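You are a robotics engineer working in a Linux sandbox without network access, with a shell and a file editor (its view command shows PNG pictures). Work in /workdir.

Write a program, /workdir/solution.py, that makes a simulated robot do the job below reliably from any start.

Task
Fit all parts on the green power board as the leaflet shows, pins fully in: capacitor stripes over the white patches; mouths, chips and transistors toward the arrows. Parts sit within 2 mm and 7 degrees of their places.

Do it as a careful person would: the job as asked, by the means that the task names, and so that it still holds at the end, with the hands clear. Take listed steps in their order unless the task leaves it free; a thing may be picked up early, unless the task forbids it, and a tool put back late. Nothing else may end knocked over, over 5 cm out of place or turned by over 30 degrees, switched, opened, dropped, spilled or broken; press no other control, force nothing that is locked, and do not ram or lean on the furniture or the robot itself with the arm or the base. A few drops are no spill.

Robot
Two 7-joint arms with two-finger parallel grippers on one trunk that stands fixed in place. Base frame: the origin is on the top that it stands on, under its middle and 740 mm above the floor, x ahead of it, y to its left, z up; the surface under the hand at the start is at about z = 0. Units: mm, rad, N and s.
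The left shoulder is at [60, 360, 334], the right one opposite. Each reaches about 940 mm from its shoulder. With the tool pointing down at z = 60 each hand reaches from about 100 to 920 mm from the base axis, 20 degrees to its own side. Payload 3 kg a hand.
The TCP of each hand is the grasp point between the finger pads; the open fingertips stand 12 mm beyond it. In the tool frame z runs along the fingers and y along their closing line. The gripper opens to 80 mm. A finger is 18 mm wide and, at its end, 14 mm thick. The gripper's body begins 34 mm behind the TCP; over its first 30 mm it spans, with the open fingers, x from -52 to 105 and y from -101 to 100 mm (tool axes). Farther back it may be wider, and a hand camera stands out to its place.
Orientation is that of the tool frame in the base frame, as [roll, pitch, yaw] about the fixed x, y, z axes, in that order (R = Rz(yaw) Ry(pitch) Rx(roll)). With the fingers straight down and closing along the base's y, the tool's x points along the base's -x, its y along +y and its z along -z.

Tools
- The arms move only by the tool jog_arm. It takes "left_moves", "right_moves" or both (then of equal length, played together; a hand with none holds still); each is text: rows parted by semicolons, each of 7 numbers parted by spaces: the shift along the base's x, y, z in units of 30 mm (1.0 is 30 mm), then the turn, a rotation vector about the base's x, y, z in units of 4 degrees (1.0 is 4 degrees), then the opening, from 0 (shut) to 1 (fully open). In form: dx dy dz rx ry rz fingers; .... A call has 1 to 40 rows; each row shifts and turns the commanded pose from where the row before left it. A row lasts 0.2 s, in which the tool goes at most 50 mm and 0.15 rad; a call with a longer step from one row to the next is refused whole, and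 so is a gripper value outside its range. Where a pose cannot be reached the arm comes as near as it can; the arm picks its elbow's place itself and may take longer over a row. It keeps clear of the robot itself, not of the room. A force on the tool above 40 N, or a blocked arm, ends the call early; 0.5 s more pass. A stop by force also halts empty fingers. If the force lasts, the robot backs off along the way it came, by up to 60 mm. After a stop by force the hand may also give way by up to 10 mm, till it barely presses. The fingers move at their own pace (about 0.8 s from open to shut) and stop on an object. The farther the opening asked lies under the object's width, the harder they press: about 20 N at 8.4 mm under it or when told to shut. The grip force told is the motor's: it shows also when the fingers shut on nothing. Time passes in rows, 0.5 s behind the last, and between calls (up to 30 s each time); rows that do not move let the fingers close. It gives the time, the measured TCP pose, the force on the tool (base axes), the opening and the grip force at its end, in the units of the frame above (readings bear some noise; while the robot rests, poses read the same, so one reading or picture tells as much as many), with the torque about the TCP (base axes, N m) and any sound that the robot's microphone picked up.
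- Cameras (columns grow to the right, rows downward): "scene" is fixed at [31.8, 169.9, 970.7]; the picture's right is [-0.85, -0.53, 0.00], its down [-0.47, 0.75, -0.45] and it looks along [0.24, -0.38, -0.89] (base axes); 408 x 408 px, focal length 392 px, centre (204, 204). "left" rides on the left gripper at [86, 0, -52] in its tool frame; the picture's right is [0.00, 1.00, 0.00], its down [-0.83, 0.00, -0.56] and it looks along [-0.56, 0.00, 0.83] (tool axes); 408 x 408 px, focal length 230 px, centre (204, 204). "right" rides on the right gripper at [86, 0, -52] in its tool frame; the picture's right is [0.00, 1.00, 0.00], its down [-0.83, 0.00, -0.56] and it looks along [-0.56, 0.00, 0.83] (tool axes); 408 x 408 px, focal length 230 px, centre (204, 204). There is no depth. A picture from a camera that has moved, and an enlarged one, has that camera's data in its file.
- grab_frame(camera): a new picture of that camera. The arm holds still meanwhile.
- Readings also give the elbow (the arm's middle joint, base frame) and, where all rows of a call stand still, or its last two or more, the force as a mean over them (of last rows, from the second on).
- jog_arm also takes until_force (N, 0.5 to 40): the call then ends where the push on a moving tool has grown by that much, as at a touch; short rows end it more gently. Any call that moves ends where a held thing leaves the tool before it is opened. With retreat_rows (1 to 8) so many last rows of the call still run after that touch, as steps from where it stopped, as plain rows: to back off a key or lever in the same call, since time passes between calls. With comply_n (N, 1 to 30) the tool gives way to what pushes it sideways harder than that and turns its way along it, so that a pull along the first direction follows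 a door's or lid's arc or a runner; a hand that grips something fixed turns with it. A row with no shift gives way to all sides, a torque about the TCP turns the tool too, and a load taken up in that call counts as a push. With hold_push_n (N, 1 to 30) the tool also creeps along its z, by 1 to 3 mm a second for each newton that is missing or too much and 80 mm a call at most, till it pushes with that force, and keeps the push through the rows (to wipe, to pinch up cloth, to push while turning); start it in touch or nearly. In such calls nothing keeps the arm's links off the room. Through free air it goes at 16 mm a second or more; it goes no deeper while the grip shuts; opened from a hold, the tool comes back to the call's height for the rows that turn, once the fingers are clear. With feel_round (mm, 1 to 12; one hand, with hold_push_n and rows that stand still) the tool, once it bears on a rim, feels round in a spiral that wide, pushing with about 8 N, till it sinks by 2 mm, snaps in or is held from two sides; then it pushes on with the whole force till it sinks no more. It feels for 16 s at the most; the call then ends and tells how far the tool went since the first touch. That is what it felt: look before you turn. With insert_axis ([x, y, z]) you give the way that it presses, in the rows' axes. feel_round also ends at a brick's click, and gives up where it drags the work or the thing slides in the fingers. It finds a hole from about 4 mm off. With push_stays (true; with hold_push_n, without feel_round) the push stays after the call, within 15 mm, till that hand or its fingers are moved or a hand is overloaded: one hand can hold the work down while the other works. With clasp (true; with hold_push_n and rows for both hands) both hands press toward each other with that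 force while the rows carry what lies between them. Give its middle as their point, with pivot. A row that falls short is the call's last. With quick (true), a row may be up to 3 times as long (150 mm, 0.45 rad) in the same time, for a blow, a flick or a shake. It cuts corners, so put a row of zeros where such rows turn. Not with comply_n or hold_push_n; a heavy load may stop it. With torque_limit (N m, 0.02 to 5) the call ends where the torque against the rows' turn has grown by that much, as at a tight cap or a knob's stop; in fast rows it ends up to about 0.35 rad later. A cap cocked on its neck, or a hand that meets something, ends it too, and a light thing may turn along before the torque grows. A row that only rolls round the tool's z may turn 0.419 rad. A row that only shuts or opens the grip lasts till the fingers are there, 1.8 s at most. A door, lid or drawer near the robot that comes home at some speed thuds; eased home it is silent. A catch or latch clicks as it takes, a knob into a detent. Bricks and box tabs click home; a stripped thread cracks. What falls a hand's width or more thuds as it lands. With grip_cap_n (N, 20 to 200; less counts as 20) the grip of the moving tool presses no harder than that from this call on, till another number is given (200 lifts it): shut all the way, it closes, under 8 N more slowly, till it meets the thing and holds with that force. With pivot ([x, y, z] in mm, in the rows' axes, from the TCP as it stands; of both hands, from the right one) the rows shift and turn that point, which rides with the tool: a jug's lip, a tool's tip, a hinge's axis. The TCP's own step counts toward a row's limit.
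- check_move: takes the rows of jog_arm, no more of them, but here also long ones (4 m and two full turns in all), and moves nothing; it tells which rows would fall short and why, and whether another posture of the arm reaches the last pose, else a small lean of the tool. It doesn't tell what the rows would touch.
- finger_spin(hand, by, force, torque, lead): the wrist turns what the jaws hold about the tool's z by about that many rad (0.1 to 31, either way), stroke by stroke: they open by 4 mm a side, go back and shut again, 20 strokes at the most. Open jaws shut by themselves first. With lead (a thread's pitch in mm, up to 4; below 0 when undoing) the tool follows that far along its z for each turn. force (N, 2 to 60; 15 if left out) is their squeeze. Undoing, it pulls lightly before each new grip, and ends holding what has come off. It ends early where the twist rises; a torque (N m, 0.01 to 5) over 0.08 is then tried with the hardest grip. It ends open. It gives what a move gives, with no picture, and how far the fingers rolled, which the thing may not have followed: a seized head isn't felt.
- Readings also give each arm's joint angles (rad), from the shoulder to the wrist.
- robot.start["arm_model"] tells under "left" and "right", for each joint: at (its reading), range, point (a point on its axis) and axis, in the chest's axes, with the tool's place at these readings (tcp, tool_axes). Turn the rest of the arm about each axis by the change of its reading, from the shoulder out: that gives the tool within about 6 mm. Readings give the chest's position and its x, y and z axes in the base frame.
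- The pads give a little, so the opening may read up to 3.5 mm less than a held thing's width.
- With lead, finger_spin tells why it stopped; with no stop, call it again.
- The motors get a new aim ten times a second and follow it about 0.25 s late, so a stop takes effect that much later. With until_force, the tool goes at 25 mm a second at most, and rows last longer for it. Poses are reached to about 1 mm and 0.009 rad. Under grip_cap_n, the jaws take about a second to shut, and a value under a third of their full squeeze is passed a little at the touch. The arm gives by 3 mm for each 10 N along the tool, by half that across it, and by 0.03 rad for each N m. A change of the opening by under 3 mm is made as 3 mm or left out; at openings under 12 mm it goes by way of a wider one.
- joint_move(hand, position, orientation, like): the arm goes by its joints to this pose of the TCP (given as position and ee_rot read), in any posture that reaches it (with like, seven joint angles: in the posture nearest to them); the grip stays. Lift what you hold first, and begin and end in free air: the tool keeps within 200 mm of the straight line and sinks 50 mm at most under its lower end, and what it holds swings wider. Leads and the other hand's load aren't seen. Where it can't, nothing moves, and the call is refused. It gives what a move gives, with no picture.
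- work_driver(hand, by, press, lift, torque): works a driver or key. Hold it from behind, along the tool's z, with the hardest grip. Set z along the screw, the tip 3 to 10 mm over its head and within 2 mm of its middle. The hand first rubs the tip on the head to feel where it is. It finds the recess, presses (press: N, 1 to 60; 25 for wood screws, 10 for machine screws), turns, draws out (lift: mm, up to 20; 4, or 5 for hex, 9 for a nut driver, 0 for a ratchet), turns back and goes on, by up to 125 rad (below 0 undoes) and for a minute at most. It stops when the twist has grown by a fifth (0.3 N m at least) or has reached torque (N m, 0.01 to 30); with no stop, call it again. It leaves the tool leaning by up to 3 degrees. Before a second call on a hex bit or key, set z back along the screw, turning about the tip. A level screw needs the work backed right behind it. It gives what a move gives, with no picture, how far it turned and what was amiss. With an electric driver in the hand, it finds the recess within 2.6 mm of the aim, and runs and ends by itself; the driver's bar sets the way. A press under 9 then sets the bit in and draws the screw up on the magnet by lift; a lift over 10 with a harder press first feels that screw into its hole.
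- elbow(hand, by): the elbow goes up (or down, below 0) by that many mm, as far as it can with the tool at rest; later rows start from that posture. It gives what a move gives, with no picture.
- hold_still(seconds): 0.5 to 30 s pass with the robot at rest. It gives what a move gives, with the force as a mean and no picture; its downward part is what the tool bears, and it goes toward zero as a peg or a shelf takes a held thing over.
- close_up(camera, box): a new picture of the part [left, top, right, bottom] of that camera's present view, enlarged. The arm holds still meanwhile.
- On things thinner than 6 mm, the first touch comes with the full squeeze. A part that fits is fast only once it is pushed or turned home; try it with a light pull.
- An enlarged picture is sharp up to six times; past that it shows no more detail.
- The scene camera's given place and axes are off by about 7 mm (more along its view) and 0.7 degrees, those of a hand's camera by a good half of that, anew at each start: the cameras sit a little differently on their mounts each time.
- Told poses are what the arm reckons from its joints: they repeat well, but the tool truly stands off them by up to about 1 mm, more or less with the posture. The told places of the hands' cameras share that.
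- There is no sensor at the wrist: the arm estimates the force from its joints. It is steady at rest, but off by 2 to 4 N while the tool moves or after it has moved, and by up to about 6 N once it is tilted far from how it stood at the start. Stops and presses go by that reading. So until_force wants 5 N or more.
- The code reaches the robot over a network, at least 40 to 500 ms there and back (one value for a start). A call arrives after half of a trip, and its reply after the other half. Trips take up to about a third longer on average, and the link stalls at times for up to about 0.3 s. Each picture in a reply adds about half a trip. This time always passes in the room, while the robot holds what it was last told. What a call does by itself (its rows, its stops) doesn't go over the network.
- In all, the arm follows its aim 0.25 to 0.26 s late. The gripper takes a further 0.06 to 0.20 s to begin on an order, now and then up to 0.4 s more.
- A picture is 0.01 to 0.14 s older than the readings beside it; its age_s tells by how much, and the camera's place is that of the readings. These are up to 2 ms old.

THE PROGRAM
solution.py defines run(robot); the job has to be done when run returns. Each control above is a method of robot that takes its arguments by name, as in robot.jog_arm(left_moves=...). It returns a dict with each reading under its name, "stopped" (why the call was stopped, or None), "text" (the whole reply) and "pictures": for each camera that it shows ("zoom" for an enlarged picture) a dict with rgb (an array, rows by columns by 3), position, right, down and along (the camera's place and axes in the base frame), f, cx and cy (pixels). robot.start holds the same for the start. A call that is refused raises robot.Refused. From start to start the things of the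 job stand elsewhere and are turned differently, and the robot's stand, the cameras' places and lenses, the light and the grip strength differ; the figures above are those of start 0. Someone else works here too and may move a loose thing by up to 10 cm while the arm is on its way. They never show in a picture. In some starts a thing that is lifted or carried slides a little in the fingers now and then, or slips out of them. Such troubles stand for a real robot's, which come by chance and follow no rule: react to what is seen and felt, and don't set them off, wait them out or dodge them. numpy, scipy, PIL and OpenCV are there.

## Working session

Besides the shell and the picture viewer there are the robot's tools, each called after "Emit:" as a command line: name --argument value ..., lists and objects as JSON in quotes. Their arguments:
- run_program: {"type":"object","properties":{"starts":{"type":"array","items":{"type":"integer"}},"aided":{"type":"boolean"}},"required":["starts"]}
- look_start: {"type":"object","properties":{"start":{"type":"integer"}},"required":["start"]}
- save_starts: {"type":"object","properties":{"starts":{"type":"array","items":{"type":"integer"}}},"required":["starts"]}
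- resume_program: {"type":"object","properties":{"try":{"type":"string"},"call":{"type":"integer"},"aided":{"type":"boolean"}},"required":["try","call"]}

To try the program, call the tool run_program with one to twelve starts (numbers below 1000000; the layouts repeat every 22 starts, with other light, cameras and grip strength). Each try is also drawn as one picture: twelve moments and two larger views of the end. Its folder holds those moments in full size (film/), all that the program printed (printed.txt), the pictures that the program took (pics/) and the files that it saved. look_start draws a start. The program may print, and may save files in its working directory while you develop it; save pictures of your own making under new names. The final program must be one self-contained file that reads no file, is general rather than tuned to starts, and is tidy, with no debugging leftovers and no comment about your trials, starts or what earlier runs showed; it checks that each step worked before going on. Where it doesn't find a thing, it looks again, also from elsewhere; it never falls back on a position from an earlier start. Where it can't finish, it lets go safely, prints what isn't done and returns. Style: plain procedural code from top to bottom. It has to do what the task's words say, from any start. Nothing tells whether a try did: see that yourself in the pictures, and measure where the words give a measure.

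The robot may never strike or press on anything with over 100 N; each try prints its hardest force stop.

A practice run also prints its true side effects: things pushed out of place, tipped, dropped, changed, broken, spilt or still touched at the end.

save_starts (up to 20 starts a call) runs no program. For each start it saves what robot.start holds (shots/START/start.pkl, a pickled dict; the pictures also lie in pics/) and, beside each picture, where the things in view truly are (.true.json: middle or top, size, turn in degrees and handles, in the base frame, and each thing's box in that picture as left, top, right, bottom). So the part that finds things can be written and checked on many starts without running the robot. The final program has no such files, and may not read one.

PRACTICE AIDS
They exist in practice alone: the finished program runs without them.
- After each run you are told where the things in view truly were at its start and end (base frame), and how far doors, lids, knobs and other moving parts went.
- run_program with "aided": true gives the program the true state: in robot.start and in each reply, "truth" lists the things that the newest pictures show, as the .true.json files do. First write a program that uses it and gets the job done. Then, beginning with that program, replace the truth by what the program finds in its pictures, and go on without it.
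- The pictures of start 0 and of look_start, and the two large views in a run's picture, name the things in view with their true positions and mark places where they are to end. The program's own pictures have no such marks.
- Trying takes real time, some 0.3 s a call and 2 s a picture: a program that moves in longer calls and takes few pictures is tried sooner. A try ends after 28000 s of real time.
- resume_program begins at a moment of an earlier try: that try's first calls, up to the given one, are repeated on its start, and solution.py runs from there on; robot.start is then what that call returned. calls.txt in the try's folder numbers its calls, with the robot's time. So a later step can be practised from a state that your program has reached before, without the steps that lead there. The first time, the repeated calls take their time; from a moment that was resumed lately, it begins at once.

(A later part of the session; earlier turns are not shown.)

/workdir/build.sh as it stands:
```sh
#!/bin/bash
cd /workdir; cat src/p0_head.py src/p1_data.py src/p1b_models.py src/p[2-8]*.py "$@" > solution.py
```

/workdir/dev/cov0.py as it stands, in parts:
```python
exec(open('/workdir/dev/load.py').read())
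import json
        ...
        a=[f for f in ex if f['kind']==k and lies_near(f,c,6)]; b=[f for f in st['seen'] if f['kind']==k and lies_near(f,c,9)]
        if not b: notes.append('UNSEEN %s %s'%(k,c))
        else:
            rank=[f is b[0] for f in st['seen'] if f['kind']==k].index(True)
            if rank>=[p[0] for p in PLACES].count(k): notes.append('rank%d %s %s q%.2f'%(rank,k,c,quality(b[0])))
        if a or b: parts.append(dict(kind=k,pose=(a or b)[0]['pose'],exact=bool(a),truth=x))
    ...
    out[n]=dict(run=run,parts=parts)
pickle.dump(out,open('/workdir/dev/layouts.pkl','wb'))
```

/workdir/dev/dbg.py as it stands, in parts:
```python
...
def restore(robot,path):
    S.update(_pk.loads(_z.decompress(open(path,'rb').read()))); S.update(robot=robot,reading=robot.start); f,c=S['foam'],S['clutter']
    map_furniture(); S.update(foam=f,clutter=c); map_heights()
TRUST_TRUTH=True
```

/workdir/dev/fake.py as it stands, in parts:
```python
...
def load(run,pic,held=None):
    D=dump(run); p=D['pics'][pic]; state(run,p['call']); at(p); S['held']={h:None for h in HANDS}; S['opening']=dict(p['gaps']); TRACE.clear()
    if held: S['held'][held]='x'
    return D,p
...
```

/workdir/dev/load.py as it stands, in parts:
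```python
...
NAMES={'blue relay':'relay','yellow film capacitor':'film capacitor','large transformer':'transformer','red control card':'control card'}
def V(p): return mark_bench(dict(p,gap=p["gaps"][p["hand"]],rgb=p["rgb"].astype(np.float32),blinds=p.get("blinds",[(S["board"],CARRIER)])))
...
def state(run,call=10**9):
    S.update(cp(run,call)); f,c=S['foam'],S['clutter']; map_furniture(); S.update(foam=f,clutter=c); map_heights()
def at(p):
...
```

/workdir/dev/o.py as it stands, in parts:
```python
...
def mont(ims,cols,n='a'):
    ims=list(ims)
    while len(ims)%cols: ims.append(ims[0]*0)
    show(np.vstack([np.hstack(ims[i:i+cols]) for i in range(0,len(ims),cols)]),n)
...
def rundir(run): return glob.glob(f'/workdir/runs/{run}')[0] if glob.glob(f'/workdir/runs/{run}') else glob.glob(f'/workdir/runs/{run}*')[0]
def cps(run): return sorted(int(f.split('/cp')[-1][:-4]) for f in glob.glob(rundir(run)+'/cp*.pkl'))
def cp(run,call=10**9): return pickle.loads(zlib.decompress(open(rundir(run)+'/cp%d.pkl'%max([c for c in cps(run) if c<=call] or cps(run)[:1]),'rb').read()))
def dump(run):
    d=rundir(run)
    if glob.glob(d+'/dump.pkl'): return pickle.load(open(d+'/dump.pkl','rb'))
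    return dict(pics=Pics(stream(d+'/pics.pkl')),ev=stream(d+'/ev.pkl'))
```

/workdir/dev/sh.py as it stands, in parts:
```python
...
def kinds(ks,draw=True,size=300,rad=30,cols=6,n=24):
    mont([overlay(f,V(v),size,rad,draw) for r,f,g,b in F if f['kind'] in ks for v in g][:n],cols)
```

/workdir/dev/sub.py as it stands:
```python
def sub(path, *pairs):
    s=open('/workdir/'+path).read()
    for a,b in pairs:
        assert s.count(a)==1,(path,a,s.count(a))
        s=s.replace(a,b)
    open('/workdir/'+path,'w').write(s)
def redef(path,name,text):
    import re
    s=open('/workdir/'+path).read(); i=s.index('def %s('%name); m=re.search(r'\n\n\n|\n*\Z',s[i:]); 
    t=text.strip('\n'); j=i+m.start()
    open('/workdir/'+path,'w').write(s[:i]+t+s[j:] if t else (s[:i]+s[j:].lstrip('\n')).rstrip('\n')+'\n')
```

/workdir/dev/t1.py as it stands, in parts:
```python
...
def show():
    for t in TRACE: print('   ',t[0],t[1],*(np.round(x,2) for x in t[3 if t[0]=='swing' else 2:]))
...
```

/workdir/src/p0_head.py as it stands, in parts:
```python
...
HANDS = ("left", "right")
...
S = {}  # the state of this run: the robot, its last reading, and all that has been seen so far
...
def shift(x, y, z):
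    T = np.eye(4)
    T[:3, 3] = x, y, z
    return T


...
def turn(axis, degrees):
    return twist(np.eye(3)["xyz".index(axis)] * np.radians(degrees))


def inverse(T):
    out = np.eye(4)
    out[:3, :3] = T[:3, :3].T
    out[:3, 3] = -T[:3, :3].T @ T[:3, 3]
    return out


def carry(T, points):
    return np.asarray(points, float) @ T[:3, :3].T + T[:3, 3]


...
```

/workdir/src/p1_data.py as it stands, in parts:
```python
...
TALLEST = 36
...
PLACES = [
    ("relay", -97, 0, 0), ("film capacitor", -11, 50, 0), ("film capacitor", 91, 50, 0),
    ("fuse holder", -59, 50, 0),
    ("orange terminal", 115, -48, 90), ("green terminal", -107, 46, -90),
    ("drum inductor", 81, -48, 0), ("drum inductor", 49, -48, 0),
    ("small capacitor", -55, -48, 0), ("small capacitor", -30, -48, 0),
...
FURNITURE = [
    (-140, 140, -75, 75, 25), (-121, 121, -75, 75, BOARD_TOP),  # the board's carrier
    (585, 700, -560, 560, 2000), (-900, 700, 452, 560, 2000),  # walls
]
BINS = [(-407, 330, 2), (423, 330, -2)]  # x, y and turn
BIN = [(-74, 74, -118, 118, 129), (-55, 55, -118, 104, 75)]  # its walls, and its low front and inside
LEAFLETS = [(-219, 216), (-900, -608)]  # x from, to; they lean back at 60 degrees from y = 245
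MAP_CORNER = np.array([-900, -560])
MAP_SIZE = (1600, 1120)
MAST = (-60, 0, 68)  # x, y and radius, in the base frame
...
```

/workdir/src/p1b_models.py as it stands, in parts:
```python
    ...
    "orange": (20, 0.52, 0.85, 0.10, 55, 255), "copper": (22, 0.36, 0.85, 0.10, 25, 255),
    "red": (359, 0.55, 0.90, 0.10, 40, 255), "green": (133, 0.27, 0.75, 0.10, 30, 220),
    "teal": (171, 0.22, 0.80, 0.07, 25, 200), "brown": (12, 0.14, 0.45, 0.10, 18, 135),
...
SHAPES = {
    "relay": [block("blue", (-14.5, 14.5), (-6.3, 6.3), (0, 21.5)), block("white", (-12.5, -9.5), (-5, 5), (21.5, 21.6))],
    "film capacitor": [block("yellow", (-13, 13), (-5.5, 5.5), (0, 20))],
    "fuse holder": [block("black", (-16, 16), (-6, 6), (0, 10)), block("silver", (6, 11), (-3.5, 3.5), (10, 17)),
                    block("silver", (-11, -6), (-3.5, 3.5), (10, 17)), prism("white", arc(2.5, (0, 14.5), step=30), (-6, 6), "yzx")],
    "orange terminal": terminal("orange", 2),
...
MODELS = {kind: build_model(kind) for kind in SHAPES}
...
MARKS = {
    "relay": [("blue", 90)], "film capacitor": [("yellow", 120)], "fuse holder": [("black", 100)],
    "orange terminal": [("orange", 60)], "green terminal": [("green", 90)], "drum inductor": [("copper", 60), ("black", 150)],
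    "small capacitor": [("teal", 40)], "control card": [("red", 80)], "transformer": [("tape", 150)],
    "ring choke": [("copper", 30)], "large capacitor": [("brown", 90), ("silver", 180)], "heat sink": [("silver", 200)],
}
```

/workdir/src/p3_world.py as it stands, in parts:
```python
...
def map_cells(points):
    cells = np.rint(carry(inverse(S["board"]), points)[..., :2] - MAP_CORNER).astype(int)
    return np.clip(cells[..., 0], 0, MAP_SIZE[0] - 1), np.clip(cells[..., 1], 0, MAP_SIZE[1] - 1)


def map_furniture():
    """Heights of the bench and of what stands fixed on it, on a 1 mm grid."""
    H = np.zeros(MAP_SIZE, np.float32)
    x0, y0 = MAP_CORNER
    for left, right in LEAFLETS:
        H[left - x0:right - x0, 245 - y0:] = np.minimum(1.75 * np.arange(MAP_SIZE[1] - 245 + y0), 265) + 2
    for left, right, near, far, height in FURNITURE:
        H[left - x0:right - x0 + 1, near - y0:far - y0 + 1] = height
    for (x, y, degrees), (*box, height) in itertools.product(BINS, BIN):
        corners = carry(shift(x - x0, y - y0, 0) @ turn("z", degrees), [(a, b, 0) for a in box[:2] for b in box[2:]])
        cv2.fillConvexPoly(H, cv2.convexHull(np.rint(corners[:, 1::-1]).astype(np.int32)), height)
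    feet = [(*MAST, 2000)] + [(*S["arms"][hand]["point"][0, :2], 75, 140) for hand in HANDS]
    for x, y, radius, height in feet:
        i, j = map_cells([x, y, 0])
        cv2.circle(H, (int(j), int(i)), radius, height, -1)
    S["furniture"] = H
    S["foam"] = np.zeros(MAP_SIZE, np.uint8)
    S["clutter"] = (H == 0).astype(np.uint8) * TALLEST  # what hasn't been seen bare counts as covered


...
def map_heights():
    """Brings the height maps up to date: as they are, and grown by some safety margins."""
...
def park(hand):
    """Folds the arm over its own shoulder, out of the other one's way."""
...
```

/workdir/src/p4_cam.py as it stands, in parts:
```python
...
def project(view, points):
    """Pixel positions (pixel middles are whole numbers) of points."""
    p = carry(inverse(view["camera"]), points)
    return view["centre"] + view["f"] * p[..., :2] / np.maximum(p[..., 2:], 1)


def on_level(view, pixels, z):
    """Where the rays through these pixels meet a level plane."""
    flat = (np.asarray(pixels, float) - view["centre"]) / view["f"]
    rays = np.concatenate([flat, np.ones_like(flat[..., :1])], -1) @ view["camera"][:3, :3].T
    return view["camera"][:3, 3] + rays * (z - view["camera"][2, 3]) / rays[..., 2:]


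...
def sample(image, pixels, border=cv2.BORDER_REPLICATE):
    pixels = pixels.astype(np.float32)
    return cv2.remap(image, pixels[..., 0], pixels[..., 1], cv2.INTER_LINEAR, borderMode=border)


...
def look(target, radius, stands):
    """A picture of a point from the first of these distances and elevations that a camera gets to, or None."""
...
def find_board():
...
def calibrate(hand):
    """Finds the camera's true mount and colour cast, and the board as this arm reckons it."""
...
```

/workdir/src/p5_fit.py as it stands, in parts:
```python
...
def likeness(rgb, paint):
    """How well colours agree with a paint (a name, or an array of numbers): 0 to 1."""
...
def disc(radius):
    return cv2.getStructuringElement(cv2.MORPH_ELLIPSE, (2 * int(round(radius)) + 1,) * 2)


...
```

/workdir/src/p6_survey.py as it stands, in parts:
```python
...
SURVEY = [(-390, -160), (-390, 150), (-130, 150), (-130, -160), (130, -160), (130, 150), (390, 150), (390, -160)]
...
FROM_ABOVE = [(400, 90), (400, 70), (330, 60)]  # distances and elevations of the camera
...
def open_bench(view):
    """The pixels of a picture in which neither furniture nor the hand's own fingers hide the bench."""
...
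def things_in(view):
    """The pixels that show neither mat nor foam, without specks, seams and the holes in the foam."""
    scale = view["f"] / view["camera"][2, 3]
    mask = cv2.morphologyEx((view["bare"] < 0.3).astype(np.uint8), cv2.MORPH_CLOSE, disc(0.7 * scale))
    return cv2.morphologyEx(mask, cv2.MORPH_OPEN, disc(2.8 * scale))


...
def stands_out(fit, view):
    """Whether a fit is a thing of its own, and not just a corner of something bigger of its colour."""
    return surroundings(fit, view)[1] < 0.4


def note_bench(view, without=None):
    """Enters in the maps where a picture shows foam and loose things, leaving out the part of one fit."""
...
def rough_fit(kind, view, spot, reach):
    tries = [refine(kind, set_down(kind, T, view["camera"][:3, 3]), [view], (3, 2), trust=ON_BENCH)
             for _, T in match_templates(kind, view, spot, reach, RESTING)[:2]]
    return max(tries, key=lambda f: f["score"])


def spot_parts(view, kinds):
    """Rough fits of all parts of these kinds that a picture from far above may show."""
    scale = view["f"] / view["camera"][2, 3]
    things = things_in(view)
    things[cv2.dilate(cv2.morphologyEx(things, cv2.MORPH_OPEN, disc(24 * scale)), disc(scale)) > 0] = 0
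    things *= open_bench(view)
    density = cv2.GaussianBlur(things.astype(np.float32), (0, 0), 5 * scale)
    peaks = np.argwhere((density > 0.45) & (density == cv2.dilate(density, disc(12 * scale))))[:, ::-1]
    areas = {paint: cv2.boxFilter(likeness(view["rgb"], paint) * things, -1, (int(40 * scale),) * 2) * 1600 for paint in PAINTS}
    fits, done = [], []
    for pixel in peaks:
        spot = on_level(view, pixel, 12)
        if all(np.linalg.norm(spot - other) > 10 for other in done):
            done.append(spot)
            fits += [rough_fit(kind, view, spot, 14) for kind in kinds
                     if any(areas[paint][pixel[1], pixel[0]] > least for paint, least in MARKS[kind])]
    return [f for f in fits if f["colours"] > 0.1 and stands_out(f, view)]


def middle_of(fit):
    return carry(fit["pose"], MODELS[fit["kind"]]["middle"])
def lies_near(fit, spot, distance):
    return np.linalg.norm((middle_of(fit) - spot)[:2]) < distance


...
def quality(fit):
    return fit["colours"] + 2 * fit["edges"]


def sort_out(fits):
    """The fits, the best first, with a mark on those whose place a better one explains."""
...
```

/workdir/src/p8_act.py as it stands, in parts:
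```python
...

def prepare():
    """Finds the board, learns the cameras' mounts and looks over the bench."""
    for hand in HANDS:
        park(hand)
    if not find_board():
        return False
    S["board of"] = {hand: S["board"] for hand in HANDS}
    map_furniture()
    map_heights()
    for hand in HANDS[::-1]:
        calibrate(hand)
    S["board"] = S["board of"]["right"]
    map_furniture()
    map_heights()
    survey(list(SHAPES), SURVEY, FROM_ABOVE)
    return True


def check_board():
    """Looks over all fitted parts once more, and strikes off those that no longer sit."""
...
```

View /workdir/v/a.png

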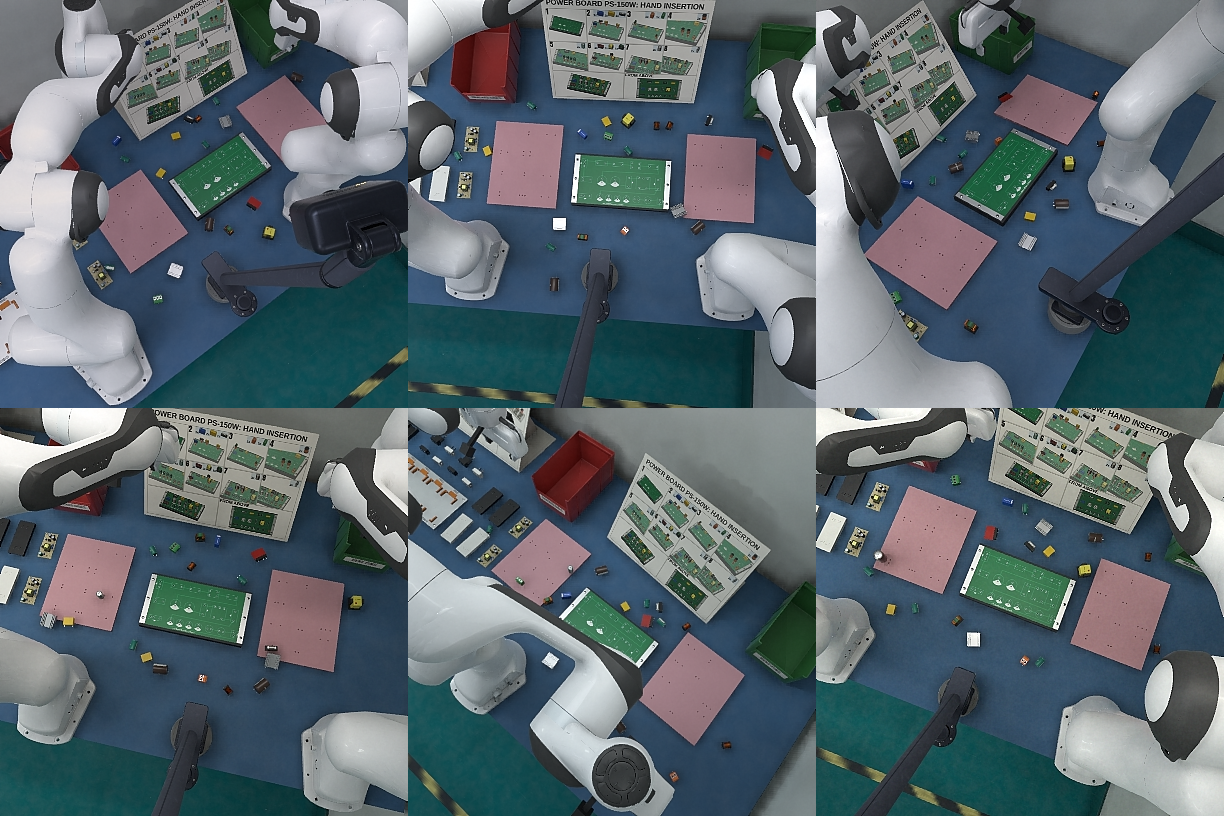

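```bash
cd /workdir && cat > dev/t2.py <<'EOF'
exec(open('/workdir/dev/load.py').read())
L=pickle.load(open('/workdir/dev/layouts.pkl','rb')); ims=[]
xs,ys=np.meshgrid(np.arange(-520,520,1.75),np.arange(330,150,-1.75))
for n in range(22):
    run=L[n]['run']; D=dump(run); S.update(cp(run,0)); P=carry(S['board'],np.stack([xs,ys,0*xs],-1)); im=np.zeros(xs.shape+(3,),np.float32); best=np.full(xs.shape,1e9)
    for i in range(min(len(D['pics']),30)):
        p=D['pics'][i]
        if p['tag']!='scan' or p['call']>cps(run)[0]: continue
        px=project(p,P); d=np.linalg.norm(P-p['camera'][:3,3],axis=2)+1e9*((px<1)|(px>406)).any(2); m=d<best; im[m]=sample(p['rgb'].astype(np.float32),px)[m]; best=np.minimum(best,d)
    im=np.ascontiguousarray(im.astype(np.uint8)); f=lambda x,y:(int((x+520)/1.75),int((330-y)/1.75))
    cv2.polylines(im,[np.array([f(-219,330),f(-219,245),f(216,245),f(216,330)])],False,(255,255,0),1)
    for x,y,deg in BINS: cv2.polylines(im,[np.array([f(*carry(shift(x,y,0)@turn('z',deg),[a,b,0])[:2]) for a,b in((-74,0),(-74,-118),(74,-118),(74,0))])],False,(255,255,0),1)
    cv2.putText(im,str(n),(2,98),0,.6,(255,255,0),2); ims.append(im)
mont(ims,2)
EOF
python3 dev/t2.py
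```

```text
(no output)
```

View /workdir/v/a.png

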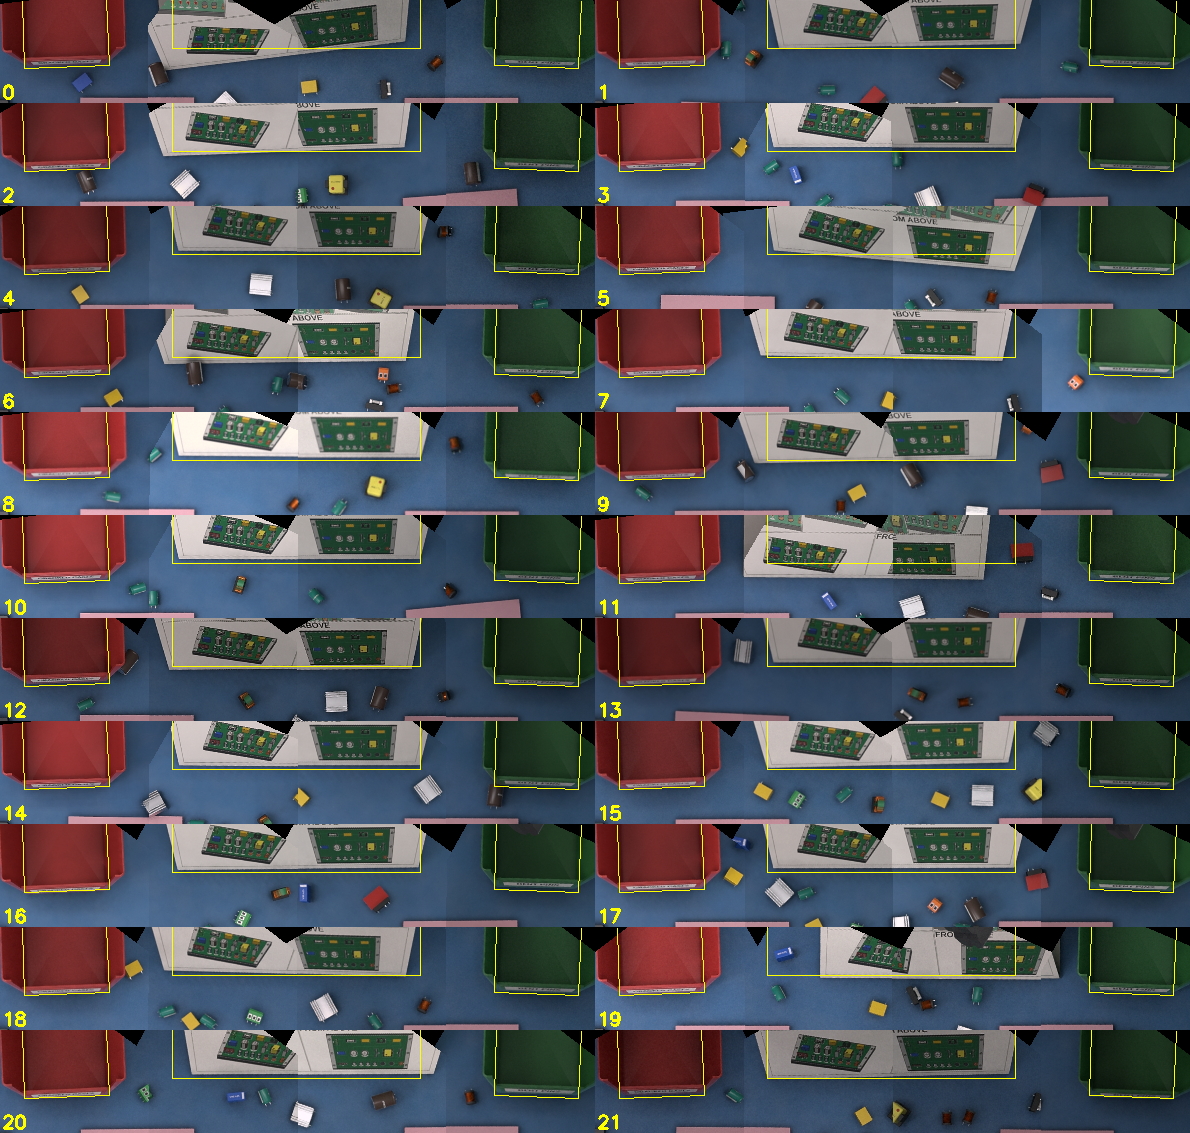

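```bash
cd /workdir && cat > /tmp/e.py <<'EOF'
exec(open('/workdir/dev/sub.py').read())
sub('src/p1_data.py',('''LEAFLETS = [(-219, 216), (-900, -608)]  # x from, to; they lean back at 60 degrees from y = 245
''','''LEAFLET = (210, 265, 60)  # half its width, its height, and the angle at which it leans back from its lower edge
NEXT_LEAFLET = (shift(-818, 250, 0), 30)  # that of the next workplace: its pose, and by how much that may be off
'''))
redef('src/p3_world.py','map_furniture','''
def map_furniture(leaflet, doubt):
    """Heights of the bench and of what stands on it for good, on a 1 mm grid."""
    H = np.zeros(MAP_SIZE, np.float32)
    x0, y0 = MAP_CORNER
    cells = np.stack([*np.mgrid[x0:x0 + MAP_SIZE[0], y0:y0 + MAP_SIZE[1]], H], -1)
    for pose, margin in ((leaflet, doubt), NEXT_LEAFLET):
        x, y, _ = np.moveaxis(carry(inverse(pose), cells), 2, 0)
        ramp = np.clip((y + 1 + margin / 2) * np.tan(np.radians(LEAFLET[2])), 0, LEAFLET[1])
        np.maximum(H, ramp * (np.abs(x) < LEAFLET[0] + margin), out=H)
    for left, right, near, far, height in FURNITURE:
        H[left - x0:right - x0 + 1, near - y0:far - y0 + 1] = height
    for (x, y, degrees), (*box, height) in itertools.product(BINS, BIN):
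        corners = carry(shift(x - x0, y - y0, 0) @ turn("z", degrees), [(a, b, 0) for a in box[:2] for b in box[2:]])
        cv2.fillConvexPoly(H, cv2.convexHull(np.rint(corners[:, 1::-1]).astype(np.int32)), height)
    feet = [(*MAST, 2000)] + [(*S["arms"][hand]["point"][0, :2], 75, 140) for hand in HANDS]
    for x, y, radius, height in feet:
        i, j = map_cells([x, y, 0])
        cv2.circle(H, (int(j), int(i)), radius, height, -1)
    S["furniture"] = H
    S["foam"] = np.zeros(MAP_SIZE, np.uint8)
    S["clutter"] = (H == 0).astype(np.uint8) * TALLEST  # what hasn't been seen bare counts as covered
    map_heights()
''')
s=open('/workdir/src/p4_cam.py').read()
s+='''

def find_leaflet(views):
    """The leaflet's pose in the board's frame: that in which its edges best part paper from bare mat."""
    half, slope = LEAFLET[0], carry(turn("x", LEAFLET[2]), [0, 1, 0])
    rim = [([x, 0, 0], [0, -1, 0]) for x in range(15 - half, half, 15)]
    rim += [(slope * up + [side * half, 0, 0], [side, 0, 0]) for side in (1, -1) for up in range(5, 90, 8)]
    points = np.array([[np.add(point, np.multiply(outward, k)) for point, outward in rim] for k in (-6, -2, 2, 6)])

    def contrast(pose):
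        there = carry(S["board"] @ pose, points)
        return sum(((-1, -1, 1, 1) @ sample(view["bare"], project(view, there), cv2.BORDER_CONSTANT)).sum() for view in views)

    pose = max((shift(0, y, 0) @ turn("z", degrees) for y in range(170, 321, 5) for degrees in range(-16, 17, 2)), key=contrast)
    pose = max((pose @ shift(x, 0, 0) for x in range(-130, 131, 2)), key=contrast)
    return max((pose @ shift(x, y, 0) @ turn("z", degrees / 2) for x in (-2, 0, 2) for y in range(-4, 5) for degrees in range(-3, 4)),
               key=contrast)
'''
open('/workdir/src/p4_cam.py','w').write(s)
EOF
python3 /tmp/e.py; cat > dev/t2.py <<'EOF'
exec(open('/workdir/dev/load.py').read())
import json
L=pickle.load(open('/workdir/dev/layouts.pkl','rb')); ims=[]
for n in range(22):
    run=L[n]['run']; D=dump(run); S.update(cp(run,0)); t=time.time()
    views=[V(p) for p in (D['pics'][i] for i in range(min(len(D['pics']),30))) if p['tag']=='scan' and p['call']<=cps(run)[0] and carry(inverse(S['board']),p['target'])[1]>0]
    P=find_leaflet(views); L[n]['leaflet']=P; print(n,len(views),P[:2,3].round(),round(np.degrees(np.arctan2(P[1,0],P[0,0])),1),'%.1fs'%(time.time()-t),end=' | ')
    if n in (0,5,11,19,20,6):
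        j=json.load(open('/workdir/shots/%d/pics/000_scene.json'%n)); im=cv2.resize(cv2.imread('/workdir/shots/%d/pics/000_scene.png'%n)[...,::-1],None,fx=1,fy=1).copy()
        if n==0: print(j.keys())
        g=lambda *ks:[np.array(j[k]) for k in ks if k in j][0]
        C=shift(*g('position')); C[:3,:3]=np.array([g('right'),g('down'),g('along')]).T; sv=dict(camera=C,f=float(g('f','focal')),centre=np.array([204,204.]))
        for Q,col in ((P,(255,255,0)),(shift(0,250,0),(255,0,0))):
            cv2.polylines(im,[np.rint(project(sv,carry(S['board']@Q,[(-210,0,0),(210,0,0),(210,149,257),(-210,149,257)]))).astype(np.int32)],True,col,1)
        ims.append(im)
pickle.dump(L,open('/workdir/dev/layouts.pkl','wb')); mont(ims,3)
EOF
python3 dev/t2.py
```

```text
0 4 [-20. 232.] 7.0 0.2s | dict_keys(['position', 'right', 'down', 'along', 'f', 'cx', 'cy', 'age_s'])
1 4 [ 14. 249.] 1.0 0.2s | 2 4 [-24. 244.] 2.0 0.2s | 3 4 [  0. 253.] 0.0 0.2s | 4 4 [  2. 250.] -0.5 0.2s | 5 4 [  2. 234.] -5.0 0.2s | 6 4 [-22. 236.] 0.5 0.2s | 7 4 [-22. 244.] -1.5 0.2s | 8 4 [  2. 251.] -0.5 0.2s | 9 4 [-32. 244.] 1.0 0.2s | 10 4 [  4. 252.] 0.0 0.2s | 11 4 [-52. 219.] -0.5 0.2s | 12 4 [-14. 240.] 0.5 0.2s | 13 4 [  4. 252.] 0.0 0.2s | 14 4 [  2. 252.] -0.5 0.2s | 15 4 [ -8. 252.] 1.5 0.2s | 16 4 [  0. 251.] 0.5 0.2s | 17 4 [  2. 252.] 0.0 0.2s | 18 4 [-22. 248.] -1.5 0.2s | 19 4 [ 84. 239.] -0.5 0.2s | 20 4 [ 24. 253.] 0.0 0.2s | 21 4 [ -8. 248.] 1.0 0.2s | 
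```

View /workdir/v/a.png

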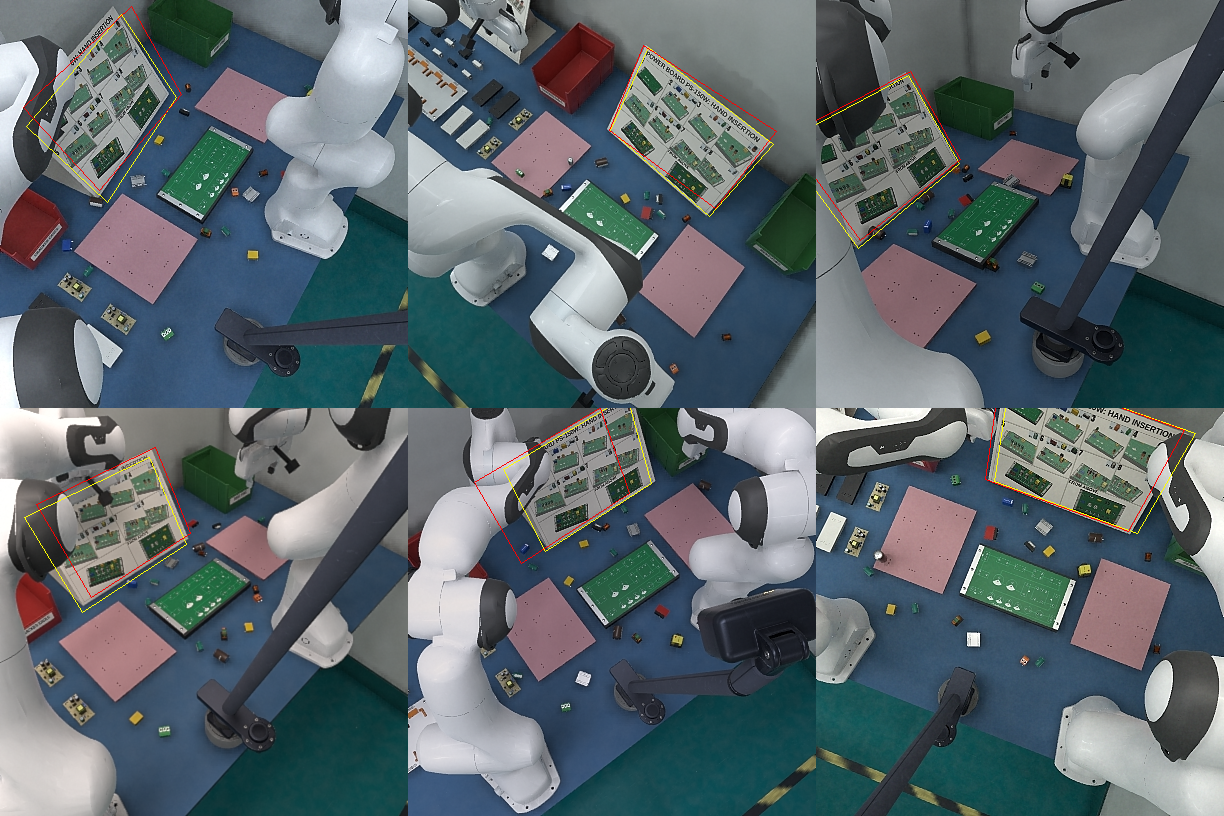

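```bash
cd /workdir && cat > /tmp/e.py <<'EOF'
exec(open('/workdir/dev/sub.py').read())
sub('src/p1b_models.py',('"red": (359, 0.55,','"red": (359, 0.46,'))
redef('src/p6_survey.py','spot_parts','''
def spot_parts(view, kinds):
    """Rough fits of all parts of these kinds that a picture from far above may show."""
    scale = view["f"] / view["camera"][2, 3]
    things = things_in(view)
    things[cv2.dilate(cv2.morphologyEx(things, cv2.MORPH_OPEN, disc(24 * scale)), disc(scale)) > 0] = 0
    things *= open_bench(view)
    fits = []
    for kind in kinds:
        spots = []
        for paint, least in MARKS[kind]:
            painted = (likeness(view["rgb"], paint) * things).astype(np.float32)
            density, area = cv2.GaussianBlur(painted, (0, 0), 7 * scale), cv2.boxFilter(painted, -1, (int(40 * scale),) * 2) * 1600
            peaks = (area > least) & (density > least / 700) & (density == cv2.dilate(density, disc(11 * scale)))
            for spot in on_level(view, np.argwhere(peaks)[:, ::-1], 12):
                if all(np.linalg.norm(spot - other) > 10 for other in spots):
                    spots.append(spot)
        fits += [rough_fit(kind, view, spot, 14) for spot in spots]
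    return [f for f in fits if f["colours"] > 0.1 and stands_out(f, view)]
''')
redef('src/p6_survey.py','scan','''
def take_stock(view, kinds):
    """Notes what a picture from above shows: foam, things in the way, and parts of these kinds."""
    note_bench(view)
    S["seen"] = sort_out(S["seen"] + spot_parts(view, kinds))
    map_heights()


def scan(target, kinds, stands):
    """Looks over a stretch of the bench for parts of these kinds."""
    view = look(target * [1, 1, 0], 190, stands)
    if view:
        take_stock(view, kinds)
''')
redef('src/p8_act.py','prepare','''
def prepare():
    """Finds the board, learns the cameras' mounts and looks over the bench."""
    for hand in HANDS:
        park(hand)
    if not find_board():
        return False
    S["board of"] = {hand: S["board"] for hand in HANDS}
    map_furniture(shift(0, 250, 0), 100)
    for hand in HANDS[::-1]:
        calibrate(hand)
    S["board"] = S["board of"]["right"]
    views = list(filter(None, (look(carry(S["board"], [x, y, 0]), 190, FROM_ABOVE) for x, y in SURVEY)))
    S["leaflet"] = find_leaflet(views)
    map_furniture(S["leaflet"], 5)
    for view in views:
        take_stock(view, list(SHAPES))
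    return True
''')
sub('dev/dbg.py',("    map_furniture(); S.update(foam=f,clutter=c); map_heights()","    map_furniture(S['leaflet'],5); S.update(foam=f,clutter=c); map_heights()"))
sub('dev/load.py',("    S.update(cp(run,call)); f,c=S['foam'],S['clutter']; map_furniture(); S.update","    S.pop('leaflet',None); S.update(cp(run,call)); f,c=S['foam'],S['clutter']; map_furniture(S.get('leaflet',pickle.load(open('/workdir/dev/layouts.pkl','rb'))[int(rundir(run).split('start')[-1])%22]['leaflet']),5); S.update"))
EOF
python3 /tmp/e.py; cat > dev/cov1.py <<'EOF'
# redo the survey offline; argv: parity
exec(open('/workdir/dev/load.py').read())
cv2.setNumThreads(1)
L=pickle.load(open('/workdir/dev/layouts.pkl','rb')); kinds=[p[0] for p in PLACES]
for n in [n for n in range(22) if n%2==int(sys.argv[1])]:
    run=L[n]['run']; D=dump(run); S.update(cp(run,0)); t=time.process_time(); S['seen']=[]; S['fitted']=[]
    views=[V(p) for p in (D['pics'][i] for i in range(min(len(D['pics']),30))) if p['tag']=='scan' and p['call']<=cps(run)[0]]
    map_furniture(L[n]['leaflet'],5)
    for v in views: take_stock(v,list(SHAPES))
    notes=[]
    truth=[x for v in views for x in v['truth'] or [] if 'centre' in x and NAMES.get(x['name'],x['name']) in MODELS]+[p['truth'] for p in L[n]['parts']]; uniq=[]
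    for x in truth:
        if not any(y['name']==x['name'] and np.linalg.norm(np.subtract(x['centre'],y['centre']))<8 for y in uniq): uniq.append(x)
    for x in uniq:
        k=NAMES.get(x['name'],x['name']); c=np.array(x['centre']); F=[f for f in S['seen'] if f['kind']==k]; r=[i for i,f in enumerate(F) if lies_near(f,c,9)]
        if not r: notes.append('UNSEEN %s %s'%(k[:8],c))
        elif r[0]>=kinds.count(k): notes.append('rank%d %s %s q%.2f'%(r[0],k[:8],c,quality(F[r[0]])))
    few=[k for k in SHAPES if sum(f['kind']==k for f in S['seen'])<kinds.count(k)]
    print(n,len(views),len(S['seen']),'%.0fs'%(time.process_time()-t),notes,'FEW' if few else '',few or '',flush=True)
    pickle.dump(dict(seen=S['seen'],clutter=S['clutter'],foam=S['foam'],truth=uniq),open('/tmp/sv%d.pkl'%n,'wb'))
EOF
export OMP_NUM_THREADS=1 OPENBLAS_NUM_THREADS=1; (python3 dev/cov1.py 0 > /tmp/a0 2>&1 & python3 dev/cov1.py 1 > /tmp/a1 2>&1; wait); sort -n /tmp/a0 /tmp/a1
```

```text
0 8 76 29s ['rank3 large ca [520. -97.  12.] q1.21']  
1 8 81 31s ['UNSEEN small ca [640. 230.   8.]', 'rank2 large ca [187. 154.  12.] q1.46']  
2 8 74 32s []  
3 8 73 28s ['rank2 drum ind [ 158. -473.    9.] q1.47']  
4 8 82 34s ['rank15 large ca [267.  11.  20.] q1.25']  
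5 8 85 33s ['UNSEEN small ca [ 405. -323.   19.]']  
6 8 85 33s ['rank1 orange t [ 534. -386.    7.] q1.21', 'UNSEEN large ca [533. -59.  15.]', 'rank2 large ca [ 522. -238.   13.] q1.31']  
7 8 76 30s []  
8 8 68 28s []  
9 8 80 32s ['rank2 large ca [549. 321.  13.] q1.08']  
10 8 71 29s ['rank2 drum ind [ 295. -394.   12.] q0.72']  
11 8 74 27s []  
12 8 89 35s ['rank1 fuse hol [ 399. -208.    6.] q1.41', 'rank4 large ca [570. 262.  13.] q1.05']  
13 8 89 32s ['rank2 drum ind [ 523. -335.    9.] q1.35']  
14 8 72 32s []  
15 8 78 30s []  
16 8 77 33s ['rank4 small ca [302. 320.  18.] q0.47']  
17 8 83 32s ['rank2 heat sin [531. 260.   7.] q1.40']  
18 8 86 31s []  
19 8 79 30s ['rank2 heat sin [110.  86.   7.] q1.65']  
20 8 77 33s []  
21 8 89 38s []  
```

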